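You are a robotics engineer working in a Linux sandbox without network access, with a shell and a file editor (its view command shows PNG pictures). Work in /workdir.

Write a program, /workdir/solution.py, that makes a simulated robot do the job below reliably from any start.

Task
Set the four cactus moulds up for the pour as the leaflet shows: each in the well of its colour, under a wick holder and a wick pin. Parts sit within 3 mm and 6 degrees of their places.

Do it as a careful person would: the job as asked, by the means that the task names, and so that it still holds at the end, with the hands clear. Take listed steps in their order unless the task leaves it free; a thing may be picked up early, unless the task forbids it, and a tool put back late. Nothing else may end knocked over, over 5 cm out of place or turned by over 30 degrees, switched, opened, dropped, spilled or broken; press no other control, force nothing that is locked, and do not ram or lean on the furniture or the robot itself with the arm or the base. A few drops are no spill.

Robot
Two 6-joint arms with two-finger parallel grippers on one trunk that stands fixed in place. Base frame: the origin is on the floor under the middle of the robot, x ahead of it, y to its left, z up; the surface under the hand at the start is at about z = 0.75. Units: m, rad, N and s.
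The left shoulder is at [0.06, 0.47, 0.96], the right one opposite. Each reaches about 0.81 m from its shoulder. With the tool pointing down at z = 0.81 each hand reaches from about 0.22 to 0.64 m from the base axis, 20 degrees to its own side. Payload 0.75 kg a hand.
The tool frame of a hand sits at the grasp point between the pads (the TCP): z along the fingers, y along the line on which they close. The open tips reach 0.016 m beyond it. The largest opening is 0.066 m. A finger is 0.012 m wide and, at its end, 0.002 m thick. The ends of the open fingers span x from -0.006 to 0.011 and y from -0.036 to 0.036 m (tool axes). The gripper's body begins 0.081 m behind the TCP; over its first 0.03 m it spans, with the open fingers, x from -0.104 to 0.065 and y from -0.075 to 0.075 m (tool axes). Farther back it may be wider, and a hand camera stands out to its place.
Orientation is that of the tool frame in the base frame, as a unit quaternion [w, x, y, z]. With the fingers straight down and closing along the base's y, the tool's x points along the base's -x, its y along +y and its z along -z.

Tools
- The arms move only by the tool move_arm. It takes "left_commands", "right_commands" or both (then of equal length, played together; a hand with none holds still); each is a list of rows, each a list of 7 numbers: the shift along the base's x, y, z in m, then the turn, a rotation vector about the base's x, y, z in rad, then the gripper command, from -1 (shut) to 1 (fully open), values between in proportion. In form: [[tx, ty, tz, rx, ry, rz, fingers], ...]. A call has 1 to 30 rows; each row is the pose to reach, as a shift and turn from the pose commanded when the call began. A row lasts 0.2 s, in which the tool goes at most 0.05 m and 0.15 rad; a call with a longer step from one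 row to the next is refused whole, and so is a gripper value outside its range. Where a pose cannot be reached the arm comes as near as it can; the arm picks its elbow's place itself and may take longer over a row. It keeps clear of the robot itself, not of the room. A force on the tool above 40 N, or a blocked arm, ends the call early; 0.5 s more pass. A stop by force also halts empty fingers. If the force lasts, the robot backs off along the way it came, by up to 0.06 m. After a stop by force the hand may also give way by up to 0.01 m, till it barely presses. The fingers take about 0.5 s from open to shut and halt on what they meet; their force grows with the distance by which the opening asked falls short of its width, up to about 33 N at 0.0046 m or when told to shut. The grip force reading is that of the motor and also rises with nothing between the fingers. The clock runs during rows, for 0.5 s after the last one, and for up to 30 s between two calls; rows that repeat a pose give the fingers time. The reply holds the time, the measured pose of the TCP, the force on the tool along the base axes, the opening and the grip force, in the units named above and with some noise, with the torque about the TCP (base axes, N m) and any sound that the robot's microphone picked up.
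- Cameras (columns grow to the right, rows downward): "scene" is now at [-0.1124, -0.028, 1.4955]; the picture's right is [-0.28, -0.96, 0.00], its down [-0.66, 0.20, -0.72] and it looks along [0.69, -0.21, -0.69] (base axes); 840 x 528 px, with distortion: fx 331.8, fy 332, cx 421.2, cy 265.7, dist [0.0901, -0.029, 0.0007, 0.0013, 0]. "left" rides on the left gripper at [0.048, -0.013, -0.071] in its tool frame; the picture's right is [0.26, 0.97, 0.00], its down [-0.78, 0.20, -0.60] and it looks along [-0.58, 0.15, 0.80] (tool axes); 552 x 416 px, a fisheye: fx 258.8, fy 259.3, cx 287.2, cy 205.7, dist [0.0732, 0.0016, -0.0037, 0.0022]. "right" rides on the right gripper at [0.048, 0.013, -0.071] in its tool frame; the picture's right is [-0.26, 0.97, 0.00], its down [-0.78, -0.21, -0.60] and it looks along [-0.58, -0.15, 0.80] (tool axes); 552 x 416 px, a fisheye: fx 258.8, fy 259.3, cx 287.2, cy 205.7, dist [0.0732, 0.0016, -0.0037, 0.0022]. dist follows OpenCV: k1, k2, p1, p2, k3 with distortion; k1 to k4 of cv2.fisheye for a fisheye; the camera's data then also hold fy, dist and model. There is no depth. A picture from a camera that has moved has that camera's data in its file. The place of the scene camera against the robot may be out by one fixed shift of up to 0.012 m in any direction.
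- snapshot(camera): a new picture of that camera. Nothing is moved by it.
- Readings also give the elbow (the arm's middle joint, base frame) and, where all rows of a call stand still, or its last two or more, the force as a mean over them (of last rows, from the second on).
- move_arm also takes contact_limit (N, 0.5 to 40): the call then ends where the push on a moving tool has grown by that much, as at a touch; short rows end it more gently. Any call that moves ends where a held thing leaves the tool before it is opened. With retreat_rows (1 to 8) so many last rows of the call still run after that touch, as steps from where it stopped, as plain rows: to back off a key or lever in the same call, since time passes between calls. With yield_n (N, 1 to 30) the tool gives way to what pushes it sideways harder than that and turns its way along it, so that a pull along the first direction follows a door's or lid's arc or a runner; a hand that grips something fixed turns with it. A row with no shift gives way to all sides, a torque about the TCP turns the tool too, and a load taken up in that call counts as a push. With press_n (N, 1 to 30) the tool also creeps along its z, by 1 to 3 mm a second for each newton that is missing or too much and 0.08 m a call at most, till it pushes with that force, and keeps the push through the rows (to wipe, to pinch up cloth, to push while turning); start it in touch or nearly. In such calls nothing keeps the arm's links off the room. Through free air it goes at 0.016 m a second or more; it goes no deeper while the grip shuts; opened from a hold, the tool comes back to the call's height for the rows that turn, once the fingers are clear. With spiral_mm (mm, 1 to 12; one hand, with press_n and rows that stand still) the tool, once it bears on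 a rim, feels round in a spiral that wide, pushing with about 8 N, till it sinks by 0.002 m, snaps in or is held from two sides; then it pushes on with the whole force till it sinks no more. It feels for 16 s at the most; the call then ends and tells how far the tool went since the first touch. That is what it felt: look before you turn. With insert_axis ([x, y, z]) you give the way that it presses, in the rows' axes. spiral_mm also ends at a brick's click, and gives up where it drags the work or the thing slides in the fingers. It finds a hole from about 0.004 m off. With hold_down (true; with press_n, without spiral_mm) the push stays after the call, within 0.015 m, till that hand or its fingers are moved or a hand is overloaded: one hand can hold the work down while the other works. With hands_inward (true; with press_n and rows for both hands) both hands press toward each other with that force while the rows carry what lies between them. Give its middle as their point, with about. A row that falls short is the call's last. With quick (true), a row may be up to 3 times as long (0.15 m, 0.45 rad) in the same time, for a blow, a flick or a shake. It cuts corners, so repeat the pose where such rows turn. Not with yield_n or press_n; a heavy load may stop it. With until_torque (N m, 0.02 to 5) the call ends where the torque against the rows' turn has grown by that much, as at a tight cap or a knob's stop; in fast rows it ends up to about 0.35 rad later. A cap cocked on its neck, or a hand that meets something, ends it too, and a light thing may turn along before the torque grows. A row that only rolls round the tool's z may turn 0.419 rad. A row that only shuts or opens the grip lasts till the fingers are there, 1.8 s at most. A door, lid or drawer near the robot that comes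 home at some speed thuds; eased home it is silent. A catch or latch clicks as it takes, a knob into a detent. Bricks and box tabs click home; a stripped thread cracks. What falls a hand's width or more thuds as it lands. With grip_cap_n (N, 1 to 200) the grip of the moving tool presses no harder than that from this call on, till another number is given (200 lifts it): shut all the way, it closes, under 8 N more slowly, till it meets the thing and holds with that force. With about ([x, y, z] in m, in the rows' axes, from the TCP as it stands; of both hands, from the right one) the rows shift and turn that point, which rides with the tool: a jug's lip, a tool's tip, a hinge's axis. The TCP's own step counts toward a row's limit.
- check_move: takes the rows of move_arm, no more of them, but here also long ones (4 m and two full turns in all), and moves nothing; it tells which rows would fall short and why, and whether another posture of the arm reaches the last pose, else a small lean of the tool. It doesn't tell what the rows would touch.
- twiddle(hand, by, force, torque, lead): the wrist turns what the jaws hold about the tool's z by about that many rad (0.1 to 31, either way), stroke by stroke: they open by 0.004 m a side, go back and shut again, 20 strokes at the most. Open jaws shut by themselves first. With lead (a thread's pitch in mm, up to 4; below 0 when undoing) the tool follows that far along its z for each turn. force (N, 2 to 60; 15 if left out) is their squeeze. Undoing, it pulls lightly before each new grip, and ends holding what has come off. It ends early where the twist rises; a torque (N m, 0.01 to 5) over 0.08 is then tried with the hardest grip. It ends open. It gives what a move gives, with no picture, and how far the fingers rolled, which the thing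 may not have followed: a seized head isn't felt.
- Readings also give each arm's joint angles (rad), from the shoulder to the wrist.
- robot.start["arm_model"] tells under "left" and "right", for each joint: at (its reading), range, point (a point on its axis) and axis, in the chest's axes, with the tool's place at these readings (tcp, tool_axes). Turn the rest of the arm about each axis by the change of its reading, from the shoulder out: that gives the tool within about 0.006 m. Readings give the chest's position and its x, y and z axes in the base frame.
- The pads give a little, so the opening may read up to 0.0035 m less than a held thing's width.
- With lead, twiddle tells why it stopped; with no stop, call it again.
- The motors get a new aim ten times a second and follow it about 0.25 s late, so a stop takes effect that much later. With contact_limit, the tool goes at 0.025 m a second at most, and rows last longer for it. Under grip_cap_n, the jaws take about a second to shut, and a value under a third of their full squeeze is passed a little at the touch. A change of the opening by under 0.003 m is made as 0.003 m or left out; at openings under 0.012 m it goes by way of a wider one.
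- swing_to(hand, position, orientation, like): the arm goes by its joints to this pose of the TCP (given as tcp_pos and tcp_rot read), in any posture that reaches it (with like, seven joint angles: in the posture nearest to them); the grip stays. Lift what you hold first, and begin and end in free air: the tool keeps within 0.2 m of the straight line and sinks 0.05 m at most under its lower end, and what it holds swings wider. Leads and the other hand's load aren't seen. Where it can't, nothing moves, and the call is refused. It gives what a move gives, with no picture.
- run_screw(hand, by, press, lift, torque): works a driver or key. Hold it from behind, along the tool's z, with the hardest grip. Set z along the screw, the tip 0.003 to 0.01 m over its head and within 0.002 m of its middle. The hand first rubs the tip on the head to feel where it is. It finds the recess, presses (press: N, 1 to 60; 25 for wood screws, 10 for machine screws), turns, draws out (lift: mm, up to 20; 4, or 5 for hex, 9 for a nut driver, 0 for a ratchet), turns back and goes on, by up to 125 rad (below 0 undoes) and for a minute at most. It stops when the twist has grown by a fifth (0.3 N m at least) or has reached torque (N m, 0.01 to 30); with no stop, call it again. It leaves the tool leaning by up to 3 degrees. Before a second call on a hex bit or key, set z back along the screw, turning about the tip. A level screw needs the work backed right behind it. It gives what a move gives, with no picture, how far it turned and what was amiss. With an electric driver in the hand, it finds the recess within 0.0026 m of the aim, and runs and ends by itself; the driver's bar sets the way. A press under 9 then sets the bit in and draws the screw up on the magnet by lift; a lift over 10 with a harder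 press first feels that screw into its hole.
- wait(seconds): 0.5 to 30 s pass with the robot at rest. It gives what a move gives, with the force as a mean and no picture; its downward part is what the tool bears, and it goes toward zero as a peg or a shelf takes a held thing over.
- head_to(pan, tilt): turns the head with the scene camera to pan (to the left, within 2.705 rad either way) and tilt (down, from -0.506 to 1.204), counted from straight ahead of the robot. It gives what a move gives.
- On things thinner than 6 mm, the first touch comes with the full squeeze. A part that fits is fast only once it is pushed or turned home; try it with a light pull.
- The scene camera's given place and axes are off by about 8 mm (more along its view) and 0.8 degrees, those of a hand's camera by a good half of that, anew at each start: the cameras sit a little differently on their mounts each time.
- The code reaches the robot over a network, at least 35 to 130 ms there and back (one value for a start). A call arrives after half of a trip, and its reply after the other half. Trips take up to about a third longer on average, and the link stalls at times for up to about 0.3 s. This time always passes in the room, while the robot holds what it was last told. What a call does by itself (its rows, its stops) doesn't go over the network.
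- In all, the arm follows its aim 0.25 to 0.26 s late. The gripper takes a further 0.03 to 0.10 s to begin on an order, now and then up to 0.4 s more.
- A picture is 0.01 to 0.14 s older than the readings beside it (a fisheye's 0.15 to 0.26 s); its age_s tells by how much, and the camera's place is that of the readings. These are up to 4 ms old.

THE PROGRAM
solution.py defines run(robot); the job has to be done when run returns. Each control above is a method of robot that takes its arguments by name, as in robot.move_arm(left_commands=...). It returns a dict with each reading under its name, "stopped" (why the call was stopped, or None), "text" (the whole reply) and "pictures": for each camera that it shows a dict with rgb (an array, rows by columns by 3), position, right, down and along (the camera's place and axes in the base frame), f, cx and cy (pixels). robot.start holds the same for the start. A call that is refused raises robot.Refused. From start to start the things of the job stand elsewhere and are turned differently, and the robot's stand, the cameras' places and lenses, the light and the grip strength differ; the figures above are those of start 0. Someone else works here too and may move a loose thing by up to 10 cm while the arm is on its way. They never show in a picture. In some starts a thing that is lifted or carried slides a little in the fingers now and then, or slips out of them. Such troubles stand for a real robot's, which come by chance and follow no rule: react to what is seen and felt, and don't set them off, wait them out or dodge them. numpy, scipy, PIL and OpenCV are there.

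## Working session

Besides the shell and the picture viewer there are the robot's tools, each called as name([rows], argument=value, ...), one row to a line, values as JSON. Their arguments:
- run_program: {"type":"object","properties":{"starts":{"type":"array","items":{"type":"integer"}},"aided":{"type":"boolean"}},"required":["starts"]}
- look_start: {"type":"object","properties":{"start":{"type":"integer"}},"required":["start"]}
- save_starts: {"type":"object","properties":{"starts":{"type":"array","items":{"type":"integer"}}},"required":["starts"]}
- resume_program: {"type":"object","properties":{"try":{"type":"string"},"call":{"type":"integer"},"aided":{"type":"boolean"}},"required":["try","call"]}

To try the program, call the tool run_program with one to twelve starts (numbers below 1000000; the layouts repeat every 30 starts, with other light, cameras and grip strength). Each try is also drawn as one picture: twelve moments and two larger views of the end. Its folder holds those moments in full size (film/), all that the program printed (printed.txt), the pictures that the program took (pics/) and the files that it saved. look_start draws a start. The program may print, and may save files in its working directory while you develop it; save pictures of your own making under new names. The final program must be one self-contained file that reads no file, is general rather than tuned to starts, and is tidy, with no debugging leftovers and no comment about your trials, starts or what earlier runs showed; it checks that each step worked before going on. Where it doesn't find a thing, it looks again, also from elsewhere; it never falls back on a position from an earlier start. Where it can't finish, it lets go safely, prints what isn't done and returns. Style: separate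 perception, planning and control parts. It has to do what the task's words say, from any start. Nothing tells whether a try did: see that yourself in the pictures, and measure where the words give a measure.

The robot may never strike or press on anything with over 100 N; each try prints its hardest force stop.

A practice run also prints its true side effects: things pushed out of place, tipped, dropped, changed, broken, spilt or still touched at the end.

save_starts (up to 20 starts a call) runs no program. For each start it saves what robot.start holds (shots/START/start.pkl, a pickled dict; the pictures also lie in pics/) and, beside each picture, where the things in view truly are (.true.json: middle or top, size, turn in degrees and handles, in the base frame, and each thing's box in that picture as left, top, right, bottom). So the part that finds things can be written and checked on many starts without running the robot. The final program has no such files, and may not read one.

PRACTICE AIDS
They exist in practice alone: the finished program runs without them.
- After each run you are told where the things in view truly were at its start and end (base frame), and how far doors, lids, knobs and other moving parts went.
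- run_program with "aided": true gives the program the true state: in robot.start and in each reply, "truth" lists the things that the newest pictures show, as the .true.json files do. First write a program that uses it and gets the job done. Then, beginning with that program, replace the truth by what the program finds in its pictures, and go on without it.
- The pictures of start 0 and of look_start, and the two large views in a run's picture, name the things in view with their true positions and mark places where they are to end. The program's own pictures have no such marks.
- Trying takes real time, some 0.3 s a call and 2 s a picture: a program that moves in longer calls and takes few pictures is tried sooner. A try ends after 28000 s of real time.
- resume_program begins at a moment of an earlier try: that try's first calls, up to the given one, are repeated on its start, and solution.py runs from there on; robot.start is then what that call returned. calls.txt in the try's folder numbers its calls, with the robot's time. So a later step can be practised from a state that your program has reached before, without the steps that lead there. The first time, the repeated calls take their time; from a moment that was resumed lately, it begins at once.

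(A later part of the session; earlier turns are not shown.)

View /workdir/v/a.png

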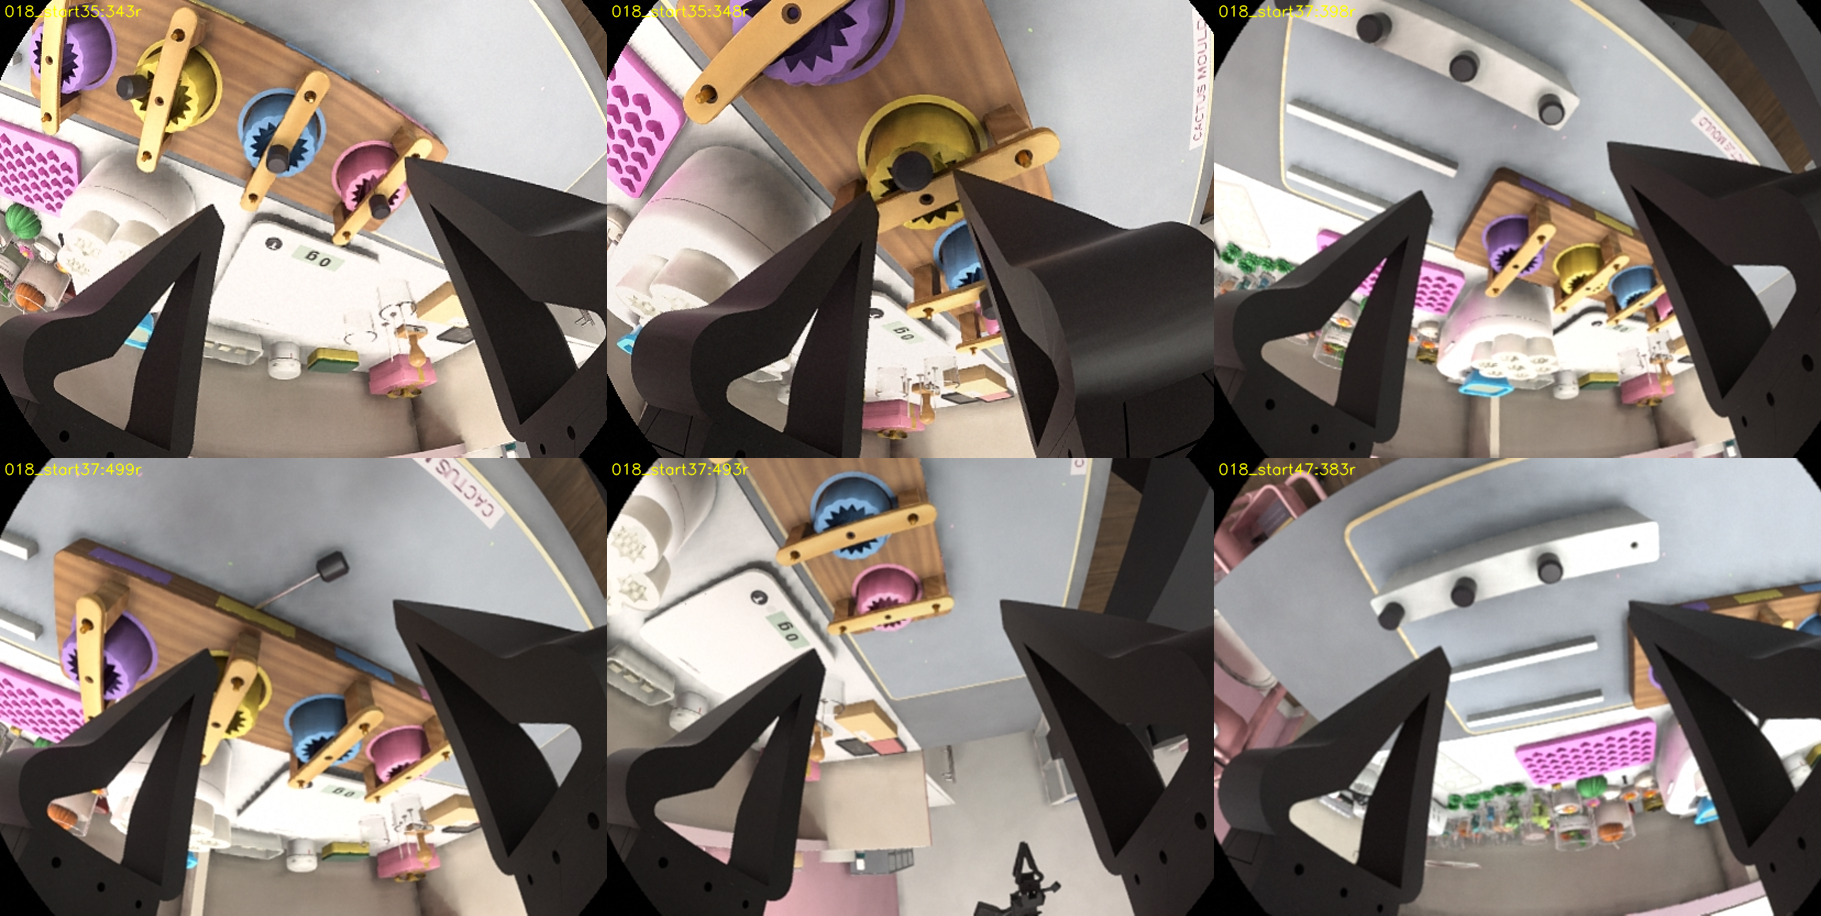

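```bash
cd /workdir; ls; wc -l src/*.py; cat dev/build.sh; ls runs | tail -30
```

```text
dev
pics
runs
shots
solution.py
src
start0
v
  100 src/00_geometry.py
  315 src/10_shapes.py
  290 src/20_fitting.py
  289 src/30_locating.py
  178 src/35_eyes.py
   66 src/40_kinematics.py
  183 src/45_planning.py
  148 src/50_control.py
  351 src/60_job.py
 1920 total
#!/bin/bash
cd /workdir; cat src/*.py "$@" > solution.py; python3 -c "import ast;ast.parse(open('solution.py').read())"; wc -l solution.py
003_start26
004_start0
005_start0
006_start0
006_start1
006_start3
007_start0
007_start3
008_start0
009_start0
010_start0
011_start3
012_start17
012_start3
013_start17
014_start17
014_start27
015_start28
016_start27
016_start28
017_start0
017_start1
017_start10
017_start3
017_start4
017_start6
018_start35
018_start36
018_start37
018_start47
```

```bash
cd /workdir; cat src/00_geometry.py src/10_shapes.py src/20_fitting.py
```

```text
"""Sets four cactus moulds up for the pour: mould, wick holder and wick pin at each well.

Parts of the file:
  geometry    poses and rotations
  shapes      what the kit and the fingers look like
  perception  cameras, fitting shapes to pictures, finding things
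  planning    the arm's kinematics, choice of hand and grasp
  control     moving a soft arm exactly
  the job     pick, place, check, and what to do after a mishap

A pose is a 4x4 matrix.  A small change of a pose is [turn, shift] in its own axes.
Lengths are in metres and angles in radians.
"""
from collections import Counter, namedtuple
from itertools import product

import cv2
import numpy as np
from scipy.linalg import block_diag
from scipy.spatial import ConvexHull
from scipy.spatial.transform import Rotation

# ============================================================================ geometry

MM = 1e-3
DEG = np.pi / 180
X, Y, Z = np.eye(3)


def turn(vector):
    """The rotation matrix of a rotation vector."""
    return cv2.Rodrigues(np.asarray(vector, float))[0]


def turn_vector(matrix):
    return Rotation.from_matrix(matrix).as_rotvec()


def pose(rotation=None, position=(0, 0, 0)):
    T = np.eye(4)
    T[:3, 3] = position
    if rotation is not None:
        T[:3, :3] = rotation
    return T


def inverse(T):
    return pose(T[:3, :3].T, -T[:3, :3].T @ T[:3, 3])


def transform(T, points):
    return np.asarray(points) @ T[:3, :3].T + T[:3, 3]


def nudged(T, change):
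    return T @ pose(turn(change[:3]), change[3:])


def change_between(A, B):
    """The change that takes pose A to pose B."""
    D = inverse(A) @ B
    return np.r_[turn_vector(D[:3, :3]), D[:3, 3]]


def shifted(T, shift):
    """The pose T moved along the axes of the frame it is given in."""
    return pose(T[:3, :3], T[:3, 3] + shift)


def adjoint(T):
    """Takes a change given in the axes of T to the frame that T is given in."""
    R = T[:3, :3]
    return np.block([[R, np.zeros((3, 3))], [np.cross(T[:3, 3], R.T).T, R]])


def reframed(doubt, T):
    """A covariance given in the axes of T, in the frame that T is given in."""
    return adjoint(T) @ doubt @ adjoint(T).T


def unit(v):
    return v / np.maximum(np.linalg.norm(v, axis=-1, keepdims=True), 1e-12)


def angle_between(a, b):
    return float(np.arccos(np.clip(unit(a) @ unit(b), -1, 1)))


def heading(direction):
    return float(np.arctan2(direction[1], direction[0]))


def spin(angle):
    return pose(turn(Z * angle))


def spread(turns, shifts):
    """A covariance of a pose from standard deviations in degrees and millimetres."""
    return np.diag(np.r_[np.broadcast_to(turns, 3) * DEG, np.broadcast_to(shifts, 3) * MM] ** 2)


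# ============================================================================== shapes
# A shape has its origin in the middle of its foot, with z up.  It gives
#   edges(eye)  the edges that show from a viewpoint
#   solids      convex bodies that hide what lies behind them
#   pieces      the corners of convex bodies that a hand must keep clear of
#   points      points on its outline, to search for it by

COLOURS = ("purple", "yellow", "blue", "pink")
RGB = {
    "wood": (170, 115, 75), "wood side": (85, 55, 32), "post": (225, 170, 115),
    "post side": (135, 88, 48), "brass": (170, 100, 25), "board": (140, 138, 138),
    "border": (215, 180, 130), "white": (208, 198, 188), "white side": (125, 118, 108),
    "holder": (225, 172, 100), "hole": (95, 58, 35), "black": (45, 40, 42),
    "purple ring": (170, 120, 190), "yellow ring": (228, 198, 92),
    "blue ring": (155, 185, 220), "pink ring": (245, 162, 178),
    "purple": (135, 88, 165), "yellow": (205, 172, 48), "blue": (85, 135, 178), "pink": (205, 105, 135),
}
GROUNDS = ("board", "wood", "white")
DARK_FLOOR = 15.0           # added to a pixel's value before it is used in a ratio

# point, tangent, outward direction, expected colour step outward (zero: any) and weight
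Edges = namedtuple("Edges", "point tangent outward step weight")


def log_colour(name):
    return np.log(np.array(RGB[name]) + DARK_FLOOR)


def colour_step(inner, outer):
    return log_colour(outer) - log_colour(inner)


def hue_step(inner, outer):
    """A colour step without its brightness, which shading makes unreliable."""
    step = colour_step(inner, outer)
    return step - step.mean()


def make_edges(point, tangent, outward, step, weight=1.0):
    shape = np.shape(point)
    return Edges(np.asarray(point), np.broadcast_to(tangent, shape), np.broadcast_to(outward, shape),
                 np.broadcast_to(step, shape), np.broadcast_to(weight, shape[:1]))


def join(parts):
    return Edges(*(np.concatenate(column) for column in zip(*parts)))


def select(edges, which):
    return Edges(*(column[which] for column in edges))


def moved_edges(edges, T):
    R = T[:3, :3]
    return Edges(transform(T, edges.point), edges.tangent @ R.T, edges.outward @ R.T, edges.step, edges.weight)


def line(a, b, count, outward, step, weight=1.0):
    a, b = np.array(a, float), np.array(b, float)
    along = (np.arange(count)[:, None] + 0.5) / count
    return make_edges(a + (b - a) * along, unit(b - a), np.array(outward, float), step, weight)


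def spokes(count, first=0.0, last=2 * np.pi):
    angle = first + (last - first) * (np.arange(count) + 0.5) / count
    return np.stack([np.cos(angle), np.sin(angle), 0 * angle], 1)


def circle(centre, radius, count, step, weight=1.0, first=0.0, last=2 * np.pi):
    out = spokes(count, first, last)
    return make_edges(np.array(centre) + radius * out, np.cross(Z, out), out, step, weight)


def rod_sides(foot, radius, low, high, count, eye, step, weight=1.0):
    """The two outlines of an upright rod, as seen from eye."""
    foot = np.array([foot[0], foot[1], 0.0])
    towards = (eye - foot) * [1, 1, 0]
    cosine = radius / max(np.linalg.norm(towards), 1.01 * radius)
    towards = unit(towards)
    parts = []
    for side in (-1, 1):
        out = towards * cosine + side * np.cross(Z, towards) * np.sqrt(1 - cosine ** 2)
        parts.append(line(foot + radius * out + Z * low, foot + radius * out + Z * high, count, out, step, weight))
    return join(parts)


def box_top(centre, half, height, inset, pitch, eye, to_side, to_ground, weight=1.0):
    """The rim of a box's top.  A rim whose side face shows only as a sliver is left out."""
    centre, parts = np.array(centre, float), []
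    for axis in (0, 1):
        along, reach = np.eye(3)[1 - axis], half[1 - axis] - inset
        for side in (-1, 1):
            out = side * np.eye(3)[axis]
            middle = centre + out * half[axis]
            rim = line(middle - along * reach, middle + along * reach, max(2, int(2 * reach / pitch)), out, to_ground, weight)
            sight = eye - rim.point
            side_angle = height * (sight @ out) / np.sum(sight ** 2, 1)
            rim = rim._replace(step=np.where(side_angle[:, None] > 0, to_side, to_ground))
            parts.append(select(rim, (side_angle < 0) | (side_angle > 0.012)))
    return join(parts)


def outline(points, eye, count, step, weight=1.0):
    """The outline of the convex body round these points, as seen from eye."""
    axis = unit(points.mean(0) - eye)
    across = unit(np.cross(axis, np.eye(3)[np.argmin(np.abs(axis))]))
    plane = np.array([across, np.cross(axis, across)])
    flat = (points - eye) @ plane.T / ((points - eye) @ axis)[:, None]
    corner = ConvexHull(flat).vertices
    after = np.roll(corner, -1)
    sides = flat[after] - flat[corner]
    length = np.linalg.norm(sides, axis=1)
    ends = np.cumsum(length)
    at = (np.arange(count) + 0.5) / count * ends[-1]
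    k = np.searchsorted(ends, at)
    share = ((at - ends[k]) / length[k] + 1)[:, None]
    first, second = points[corner[k]], points[after[k]]
    outward = unit(sides[k] @ [[0, -1], [1, 0]]) @ plane
    return make_edges(first + share * (second - first), unit(second - first), outward, step, weight)


def lathe(profile, count=36):
    """Points on a body of revolution with this list of (radius, height)."""
    return np.vstack([radius * spokes(count) + Z * height for radius, height in profile])


def solid(points):
    """The faces (normal, offset) of the convex body round these points."""
    return np.unique(np.round(ConvexHull(points).equations, 7), axis=0)


def filled(corners, counts):
    """A grid of points in a body whose eight corners are listed like those of a box."""
    points = np.reshape(corners, (2, 2, 2, 3))
    for axis, count in enumerate(counts):
        share = np.linspace(0, 1, count)
        points = np.moveaxis(np.tensordot(np.stack([1 - share, share], 1), points, (1, axis)), 0, axis)
    return points.reshape(-1, 3)


def box_corners(centre, half_x, half_y, low, high):
    return np.array([[centre[0] + i * half_x, centre[1] + j * half_y, z]
                     for i in (-1, 1) for j in (-1, 1) for z in (low, high)])


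class Stand:
    """The wooden stand: four wells along y, each ringed in its colour, between two posts with pegs."""
    HALF = (53.8 * MM, 164.9 * MM)
    TOP, WELL_FLOOR, POST_TOP, PEG_TOP = 22.4 * MM, 8 * MM, 49 * MM, 60 * MM
    RING, POST_X, POST_HALF, PEG = (28.13 * MM, 31.8 * MM), 41 * MM, 6.85 * MM, 1.73 * MM
    WELL_Y = dict(zip(COLOURS, (-120 * MM, -40 * MM, 40 * MM, 120 * MM)))
    colour, probe = "wood", 12 * MM

    def __init__(self):
        self.posts = [(side * self.POST_X, y) for y in self.WELL_Y.values() for side in (-1, 1)]
        self.points = box_corners((0, 0), *self.HALF, 0, self.TOP - 0.5 * MM)
        blocks = [self.points] + [box_corners(post, 7 * MM, 7 * MM, 0, self.POST_TOP - 0.3 * MM) for post in self.posts]
        self.solids = [solid(block) for block in blocks]
        self.pieces = blocks + [box_corners(post, self.PEG, self.PEG, 0, self.PEG_TOP) for post in self.posts]

    def edges(self, eye):
        parts = [box_top((0, 0, self.TOP - 0.4 * MM), self.HALF, self.TOP, 8 * MM, 7 * MM, eye,
                         colour_step("wood", "wood side"), hue_step("wood", "board"), 0.4)]
        for colour, y in self.WELL_Y.items():
            step = colour_step("wood", colour + " ring")
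            parts.append(circle((0, y, self.TOP), self.RING[0], 40, step))
            parts.append(circle((0, y, self.TOP), self.RING[1], 40, -step))
        for post in self.posts:
            parts.append(box_top((*post, self.POST_TOP), (self.POST_HALF,) * 2, self.POST_TOP - self.TOP, 1 * MM,
                                 2.9 * MM, eye, colour_step("post", "post side"), colour_step("post", "wood")))
            parts.append(rod_sides(post, self.PEG, self.POST_TOP + 2 * MM, self.PEG_TOP - 3 * MM, 3, eye,
                                   colour_step("brass", "post"), 0.7))
        return join(parts)


class Board:
    """The board under the kit, with its border, the holders' rails and the pins' block.  Its origin is on its face."""
    HALF, BORDER, THICKNESS = (130 * MM, 360 * MM), 3.7 * MM, 9 * MM
    STAND = (60 * MM, 0, 0)
    RAILS = ((25 * MM, -270 * MM), (95 * MM, -270 * MM))
    RAIL_HALF, RAIL_TOP = (3.9 * MM, 75 * MM), 12 * MM
    BLOCK, BLOCK_HALF, BLOCK_TOP = (-70 * MM, -245 * MM), (11.9 * MM, 90 * MM), 47 * MM

    def __init__(self):
        self.solids = [solid(box_corners(self.BLOCK, *self.BLOCK_HALF, 0, self.BLOCK_TOP - 0.3 * MM))]
        self.pieces = [box_corners((0, 0), *self.HALF, -self.THICKNESS, 0),
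                       box_corners(self.BLOCK, *self.BLOCK_HALF, 0, self.BLOCK_TOP)]
        self.pieces += [box_corners(rail, *self.RAIL_HALF, 0, self.RAIL_TOP) for rail in self.RAILS]

    def edges(self, eye):
        step = colour_step("board", "border")
        inner = np.array(self.HALF) - self.BORDER
        to_side, to_board = colour_step("white", "white side"), colour_step("white", "board")
        parts = []
        for half, sign in ((inner, 1), (self.HALF, -1)):
            for axis in (0, 1):
                along = np.eye(3)[1 - axis] * (half[1 - axis] - 15 * MM)
                for side in (-1, 1):
                    out = side * np.eye(3)[axis]
                    middle = out * half[axis]
                    parts.append(line(middle - along, middle + along, (60, 24)[axis], out, sign * step, 0.7))
        for rail in self.RAILS:
            parts.append(box_top((*rail, self.RAIL_TOP), self.RAIL_HALF, self.RAIL_TOP, 1.5 * MM, 5 * MM, eye,
                                 to_side, to_board, 0.7))
        parts.append(box_top((*self.BLOCK, self.BLOCK_TOP), self.BLOCK_HALF, self.BLOCK_TOP, 3 * MM, 4.5 * MM, eye,
                             to_side, to_board))
        return join(parts)


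class Mould:
    """A ribbed barrel with a star-shaped mouth."""
    WIDTH, HEIGHT = 51 * MM, 40 * MM
    PROFILE = ((24.1 * MM, 0), (25.4 * MM, 7 * MM), (25.35 * MM, 32 * MM), (23.1 * MM, 40 * MM))
    SYMMETRY, STAR = 16, (20 * MM, 14.5 * MM)
    probe, middle = 6 * MM, Z * 20 * MM

    def __init__(self, colour, squash=np.eye(3)):
        self.colour = colour
        self.points = lathe(self.PROFILE) @ squash
        self.solids = [solid(lathe([(23.5 * MM, 2 * MM), (23.5 * MM, 39 * MM)], 12) @ squash)]
        self.pieces = [self.points]
        half = np.pi / self.SYMMETRY
        corners = spokes(2 * self.SYMMETRY, -half / 2, 2 * np.pi - half / 2) * np.tile(self.STAR, self.SYMMETRY)[:, None]
        corners = (corners + Z * self.HEIGHT) @ squash
        self.star = join([line(a + 0.2 * (b - a), a + 0.8 * (b - a), 2, unit(np.cross(b - a, Z)), np.full(3, 0.7))
                          for a, b in zip(corners, np.roll(corners, -1, 0))])

    def squeezed(self, direction, width):
        """This mould as it looks when pressed to that width along that direction."""
        return Mould(self.colour, np.eye(3) - np.outer(direction, direction) * max(1 - width / self.WIDTH, 0))

    def edges(self, eye):
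        body = outline(self.points, eye, 70, 0, 0.6)
        return join([body, self.star]) if unit(eye - Z * self.HEIGHT)[2] > 0.3 else body


class Holder:
    """A flat stick along x with round ends, chamfered edges and three countersunk holes."""
    LENGTH, WIDTH, HEIGHT, CHAMFER, SYMMETRY = 111.8 * MM, 13.8 * MM, 5 * MM, 0.8 * MM, 2
    HOLES = ((-41 * MM, 3.47 * MM), (0.0, 2.95 * MM), (41 * MM, 3.47 * MM))
    colour, probe, middle = "holder", 4 * MM, Z * 2.5 * MM

    def __init__(self):
        self.solids = [solid(box_corners((0, 0), 52 * MM, 6.3 * MM, 0.7 * MM, self.HEIGHT - 0.3 * MM))]
        disc = lathe(((self.WIDTH / 2, 0), (self.WIDTH / 2, self.HEIGHT)), 12)
        self.points = np.vstack([disc + X * x for x in np.linspace(-0.5, 0.5, 15) * (self.LENGTH - self.WIDTH)])
        self.pieces = [self.points]
        top, straight, rim = self.HEIGHT, (self.LENGTH - self.WIDTH) / 2, []
        for side in (-1, 1):
            y, first = side * self.WIDTH / 2, -side * np.pi / 2
            rim.append(line((-straight, y, top), (straight, y, top), 18, side * Y, 0, 0.5))
            rim.append(circle((side * straight, 0, top), self.WIDTH / 2, 8, 0, 0.7, first, first + np.pi))
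< truncated lines 354-423 >
...View:
    """One picture, with the lens that took it and the pose that the robot read for it."""

    def __init__(self, picture):
        self.rgb = np.asarray(picture["rgb"])
        self.image = cv2.GaussianBlur(self.rgb.astype(np.float32), (0, 0), 0.7)
        self.size = np.array(self.rgb.shape[1::-1])
        self.focal = np.array([picture["f"], picture.get("fy", picture["f"])])
        self.centre = np.array([picture["cx"], picture["cy"]])
        self.lens = np.r_[np.array(picture.get("dist", ()), float), np.zeros(5)]
        self.fisheye = picture.get("model") == "fisheye"
        self.plain = 0.55 / MM if self.fisheye else 0       # pixels per metre from which on an edge has to show
        axes = np.array([picture["right"], picture["down"], picture["along"]]).T
        self.read = pose(Rotation.from_matrix(axes).as_matrix(), picture["position"])

    def project(self, points):
        """Pixels of points that are given in the camera's frame."""
        k = self.lens
        if self.fisheye:
            r = np.maximum(np.hypot(points[..., 0], points[..., 1]), 1e-12)
            angle = np.minimum(np.arctan2(r, points[..., 2]), 1.6)
            q = angle ** 2
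            flat = points[..., :2] * (angle * (1 + q * (k[0] + q * (k[1] + q * (k[2] + q * k[3])))) / r)[..., None]
        else:
            x, y = np.moveaxis(points[..., :2] / np.maximum(points[..., 2:], 1e-3), -1, 0)
            q = np.minimum(x * x + y * y, 2.5)
            gain = 1 + q * (k[0] + q * (k[1] + q * k[4]))
            flat = np.stack([x * gain + 2 * k[2] * x * y + k[3] * (q + 2 * x * x),
                             y * gain + k[2] * (q + 2 * y * y) + 2 * k[3] * x * y], -1)
        return flat * self.focal + self.centre

    def slopes(self, points):
        """How the pixels of these points move with the points, (n, 2, 3)."""
        here = self.project(points)
        return np.stack([(self.project(points + 1e-5 * axis) - here) / 1e-5 for axis in np.eye(3)], -1)

    def shows(self, pixels, margin=4):
        inside = np.all((pixels > margin) & (pixels < self.size - 1 - margin), -1)
        if self.fisheye:
            inside &= np.linalg.norm(pixels - self.size / 2, axis=-1) < 0.5 * self.size[0]
        return inside

    def sample(self, pixels, image=None):
        """The picture's values at these pixels."""
        flat = np.asarray(pixels, np.float32).reshape(-1, 2)
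        grid = np.resize(flat, (len(flat) // 1024 + 1, 1024, 2))
        values = cv2.remap(self.image if image is None else image, grid, None, cv2.INTER_LINEAR, borderMode=cv2.BORDER_REPLICATE)
        return values.reshape(-1, 3)[:len(flat)].reshape(np.shape(pixels)[:-1] + (3,))


class Body:
    """A shape at a pose; doubt is the covariance of that pose, or None where it counts as known."""

    def __init__(self, shape, at, doubt=None):
        self.shape, self.at, self.doubt = shape, at, doubt


def carried(bodies, T):
    """These bodies, given in the frame T, in the frame that T is given in."""
    return [Body(body.shape, T @ body.at) for body in bodies]


def hidden(points, eye, bodies):
    """Which points a solid of these bodies hides from eye."""
    result = np.zeros(len(points), bool)
    for body in bodies:
        back = inverse(body.at)
        start = transform(back, points)
        way = transform(back, eye) - start
        for faces in body.shape.solids:
            height, rate = start @ faces[:, :3].T + faces[:, 3], way @ faces[:, :3].T
            crossing = -height / np.where(np.abs(rate) < 1e-12, 1e-12, rate)
            enter = np.where(rate < 0, crossing, 0).max(1)
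            leave = np.where(rate >= 0, crossing, 1).min(1)
            result |= np.maximum(enter, 0) < np.minimum(leave, 1)
    return result


def visible_edges(view, camera, body, others, clearance=1.2 * MM):
    """The edges of a body, in its own frame, that lie in the picture with nothing before or close beside them."""
    eye = camera[:3, 3]
    edges = body.shape.edges(transform(inverse(body.at), eye))
    edges = select(edges, view.shows(view.project(transform(inverse(camera) @ body.at, edges.point))))
    placed = moved_edges(edges, body.at)
    others = [other for other in others if other is not body]
    beside = np.vstack([placed.point + side * clearance * placed.outward for side in (-1, 1)])
    blocked = hidden(beside, eye, others).reshape(2, -1).any(0)
    if not isinstance(body.shape, Fingers):
        blocked |= hidden(placed.point + 0.3 * MM * placed.outward, eye, [body])
    return select(edges, ~blocked)


def edge_pixels(view, seen):
    """Pixels, outward picture normals and pixel slopes of edges given in the camera's frame."""
    slopes = view.slopes(seen.point)
    tangent = unit(np.einsum("nij,nj->ni", slopes, seen.tangent))
    normal = tangent @ [[0, -1], [1, 0]]
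    normal *= np.sign(np.einsum("ni,nij,nj->n", normal, slopes, seen.outward) + 1e-9)[:, None]
    return view.project(seen.point), normal, slopes


def search_edges(view, pixels, normals, steps, reach):
    """How far along its normal each edge truly lies, in pixels, and whether it was found."""
    offsets = np.arange(-reach - 1.5, reach + 1.51, 0.5)
    across = pixels[:, None] + offsets[:, None] * normals[:, None]
    along = (normals @ [[0, 1], [-1, 0]])[:, None]
    profile = sum(view.sample(across + k * along) for k in (-1, 0, 1)) / 3
    rise = profile[:, 4:] - profile[:, :-4]
    level = (profile[:, 4:] + profile[:, :-4]) / 2 + DARK_FLOOR
    expected = unit(steps)[:, None]
    free = ~steps.any(1)[:, None]

    def strength(gradient):
        match = np.sum(gradient * expected, 2)
        rest = gradient - match[..., None] * expected
        rest = np.linalg.norm(rest - rest.mean(2, keepdims=True), axis=2)
        return np.where(free, np.linalg.norm(gradient, axis=2), match - 0.5 * rest)

    offsets, rows = offsets[2:-2], np.arange(len(pixels))
    score = strength(rise / level)
    peak = (score[:, 1:-1] >= score[:, :-2]) & (score[:, 1:-1] >= score[:, 2:])
    full = np.where(free[:, 0], 0.3, 0.45 * np.linalg.norm(steps, axis=1))[:, None]
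    merit = peak * np.minimum(score[:, 1:-1] / full, 1) * np.exp(-0.4 * (offsets[1:-1] / reach) ** 2)
    best = np.argmax(merit, 1) + 1
    found = peak[rows, best - 1] & (score[rows, best] > np.maximum(0.2 * full[:, 0], 0.04))
    even = rise / level[rows, best][:, None]
    even = np.where(free, np.linalg.norm(even, axis=2), np.sum(even * expected, 2))
    near = np.clip(best[:, None] + [-1, 0, 1], 1, even.shape[1] - 2)
    best = near[rows, np.argmax(even[rows[:, None], near], 1)]
    before, top, after = (even[rows, best + k] for k in (-1, 0, 1))
    fraction = np.clip(0.5 * (before - after) / np.minimum(before - 2 * top + after, -1e-9), -1, 1)
    return offsets[best] + 0.5 * fraction, found


# camera pose and its covariance; per body: pose, covariance, plain edges matched and looked for, and how closely all match
Fit = namedtuple("Fit", "camera doubt bodies")
BodyFit = namedtuple("BodyFit", "at doubt matched sought score")
PIXEL_NOISE = 0.6


def fit(view, camera, doubt, bodies, blockers=(), first=None, reaches=(6, 4, 2.5, 1.5, 1.5)):
    """Adjusts the camera (if doubt is given) and each doubtful body till their edges lie on the picture's.

    The given poses are the prior.  first maps "camera" or a body to another pose to begin from.
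    blockers only hide things; they are given in the camera's frame.
    """
    first = first or {}
    priors = [camera] + [body.at for body in bodies]
    doubts = [doubt] + [body.doubt for body in bodies]
    now = [first.get("camera", camera)] + [first.get(body, body.at) for body in bodies]
    free = [k for k, d in enumerate(doubts) if d is not None]
    place = {k: slice(6 * i, 6 * i + 6) for i, k in enumerate(free)}
    stiffness = np.zeros((6 * len(free),) * 2)
    for k in free:
        stiffness[place[k], place[k]] = np.linalg.inv(doubts[k])

    for round_, reach in enumerate(reaches):
        if round_ % 2 == 0:
            placed = [Body(body.shape, at) for body, at in zip(bodies, now[1:])]
            edges = [visible_edges(view, now[0], body, placed + carried(blockers, now[0])) for body in placed]
        owner = np.repeat(np.arange(1, len(now)), [len(e.point) for e in edges])
        if not len(owner):
            return Fit(now[0], doubt, [BodyFit(body.at, body.doubt, 0, 0, 0) for body in bodies])
        relative = [inverse(now[0]) @ at for at in now]
        seen = join([moved_edges(e, T) for e, T in zip(edges, relative[1:])])
        pixels, normals, slopes = edge_pixels(view, seen)
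        offset, found = search_edges(view, pixels, normals, seen.step, reach)
        pull = np.einsum("ni,nij->nj", normals, slopes)
        lever = np.hstack([np.cross(seen.point, pull), pull])
        jacobian = np.zeros((len(owner), len(stiffness)))
        for k in free:
            if k == 0:
                jacobian[:, place[k]] = -lever
            else:
                jacobian[owner == k, place[k]] = lever[owner == k] @ adjoint(relative[k])
        strayed = np.concatenate([change_between(priors[k], now[k]) for k in free] + [[]])
        change = np.zeros(len(stiffness))
        for scale in (0.8 * reach, 0.5 * reach, 0.3 * reach, 0.3 * reach):
            weight = found * seen.weight ** 2 / (1 + ((offset - jacobian @ change) / scale) ** 2) ** 2 / PIXEL_NOISE ** 2
            information = jacobian.T @ (jacobian * weight[:, None]) + stiffness
            change = np.linalg.solve(information, jacobian.T @ (weight * offset) - stiffness @ strayed)
        for k in free:
            now[k] = nudged(now[k], change[place[k]])

    miss = np.where(found, np.abs(offset - jacobian @ change), np.inf)
    score = seen.weight * (np.exp(-0.5 * (miss / PIXEL_NOISE) ** 2) - 0.35)
    judged = owner * (np.abs(np.sum(pull * seen.outward, 1)) >= view.plain)
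    covariance = np.linalg.inv(information)
    after = [covariance[place[k], place[k]] if k in place else None for k in range(len(now))]
    return Fit(now[0], after[0], [BodyFit(now[k], after[k], np.sum(miss[judged == k] < 1), np.sum(judged == k), score[owner == k].sum())
                                  for k in range(1, len(now))])


def rough_changes(view, seen, to_camera, doubt, count=3, limit=76):
    """Likely changes of a pose whose doubt is too wide for fit, best first.

    seen are the edges in the camera's frame; to_camera takes a change of that pose to their motion in this frame.
    """
    if len(seen.point) < 8:
        return [np.zeros(6)]
    rng = np.random.default_rng(0)
    seen = select(seen, rng.permutation(len(seen.point))[:220])
    pixels, normals, slopes = edge_pixels(view, seen)
    motion = np.concatenate([np.cross(seen.point[:, None], slopes), slopes], 2) @ to_camera
    radius = int(np.clip(3 * np.sqrt(np.einsum("nij,jk,nik->n", motion, doubt, motion).max()), 12, limit) / 2)
    logs = np.log(cv2.GaussianBlur(view.image, (0, 0), 0.8) + DARK_FLOOR)
    rises = np.concatenate(np.gradient(logs, axis=(1, 0)), 2)
    rises = np.pad(rises, ((2 * radius + 2,) * 2, (2 * radius + 2,) * 2, (0, 0)))
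    maps = np.empty((len(pixels), 2 * radius + 1, 2 * radius + 1), np.float32)
    for k, (u, v) in enumerate(np.round(pixels).astype(int) + 2):
        patch = rises[v:v + 4 * radius + 1, u:u + 4 * radius + 1]
        step = seen.step[k] if seen.step[k].any() else np.full(3, 0.3)
        match = patch @ np.outer(normals[k], step / (0.2 * step @ step)).astype(np.float32).ravel()
        match = np.clip(match if seen.step[k].any() else np.abs(match), 0, 1)
        near = 0.5 * cv2.dilate(match, np.ones((3, 3))) + 0.5 * cv2.dilate(match, np.ones((7, 7)))
        maps[k] = near[::2, ::2]
    stiffness = np.linalg.inv(doubt)
    moves = (motion / 2).reshape(-1, 6).T.astype(np.float32)

    def merit(changes):
        cell = np.clip(changes.astype(np.float32) @ moves + (radius + 0.5), 0, 2 * radius).astype(np.int32)
        support = maps[np.arange(len(maps)), cell[:, 1::2], cell[:, ::2]].mean(1)
        return support - 0.004 * np.sum((changes @ stiffness) * changes, 1)

    metric = np.einsum("nij,nik->jk", motion, motion) / len(motion)

    def best_few(changes, keep, apart):
        order = changes[np.argsort(-merit(changes))[:600]]
        kept = []
        while len(order) and len(kept) < keep:
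            kept.append(order[0])
            gap = order - order[0]
            order = order[np.sum((gap @ metric) * gap, 1) > apart ** 2]
        return np.array(kept)

    changes = rng.standard_normal((12000, 6)) @ np.linalg.cholesky(doubt).T * 1.2
    for keep, pixels_off in ((40, 4.0), (20, 2.5), (10, 1.2)):
        kept = best_few(changes, keep, pixels_off)
        jitter = np.linalg.cholesky(np.linalg.inv(metric / pixels_off ** 2 + 2 * stiffness))
        changes = np.vstack([kept, np.repeat(kept, 100, 0) + rng.standard_normal((100 * len(kept), 6)) @ jitter.T * 0.7])
    return list(best_few(changes, count, 4.0))


def share_matched(fits):
    return sum(f.matched for f in fits) / max(sum(f.sought for f in fits), 1)


def locate_camera(view, camera, doubt, bodies, blockers=()):
    """Fits a camera whose pose may be well off, trying the likely rough poses in turn."""
    everything = list(bodies) + carried(blockers, camera)
    seen = join([moved_edges(visible_edges(view, camera, body, everything), inverse(camera) @ body.at) for body in bodies])
    best = None
    for change in rough_changes(view, seen, -np.eye(6), doubt):
        result = fit(view, camera, doubt, bodies, blockers, {"camera": nudged(camera, change)})
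        if best is None or sum(f.matched for f in result.bodies) > sum(f.matched for f in best.bodies):
            best = result
        if share_matched(best.bodies) > 0.7:
            break
    return best


def locate_swung(view, camera, body, pivot, blockers):
    """Fits a body that may have swung far about the y axis of the pivot frame, which is given in its own."""
    def fitted(angle):
        at = body.at @ pivot @ pose(turn(Y * angle)) @ inverse(pivot)
        doubt = reframed(spread([0.15, 1.2, 0.15], [1, 0.08, 1]), pivot)
        return fit(view, camera, None, [Body(body.shape, at, doubt)], blockers, None, (2.5, 1.5, 1.5)).bodies[0]

    return max((fitted(angle) for angle in np.arange(-24, 25, 2) * DEG), key=lambda result: result.score)


def locate_body(view, camera, body, blockers=()):
    """Fits one body whose pose may be well off, from a known camera pose."""
    def fitted(change):
        return fit(view, camera, None, [body], blockers, {body: nudged(body.at, change)}, (4, 3, 2, 1.5, 1.5)).bodies[0]

    best = fitted(np.zeros(6))
    if share_matched([best]) > 0.75:
        return best
    relative = inverse(camera) @ body.at
    seen = moved_edges(visible_edges(view, camera, body, carried(blockers, camera)), relative)
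    return max([best] + [fitted(change) for change in rough_changes(view, seen, adjoint(relative), body.doubt)],
               key=lambda result: result.matched)
```

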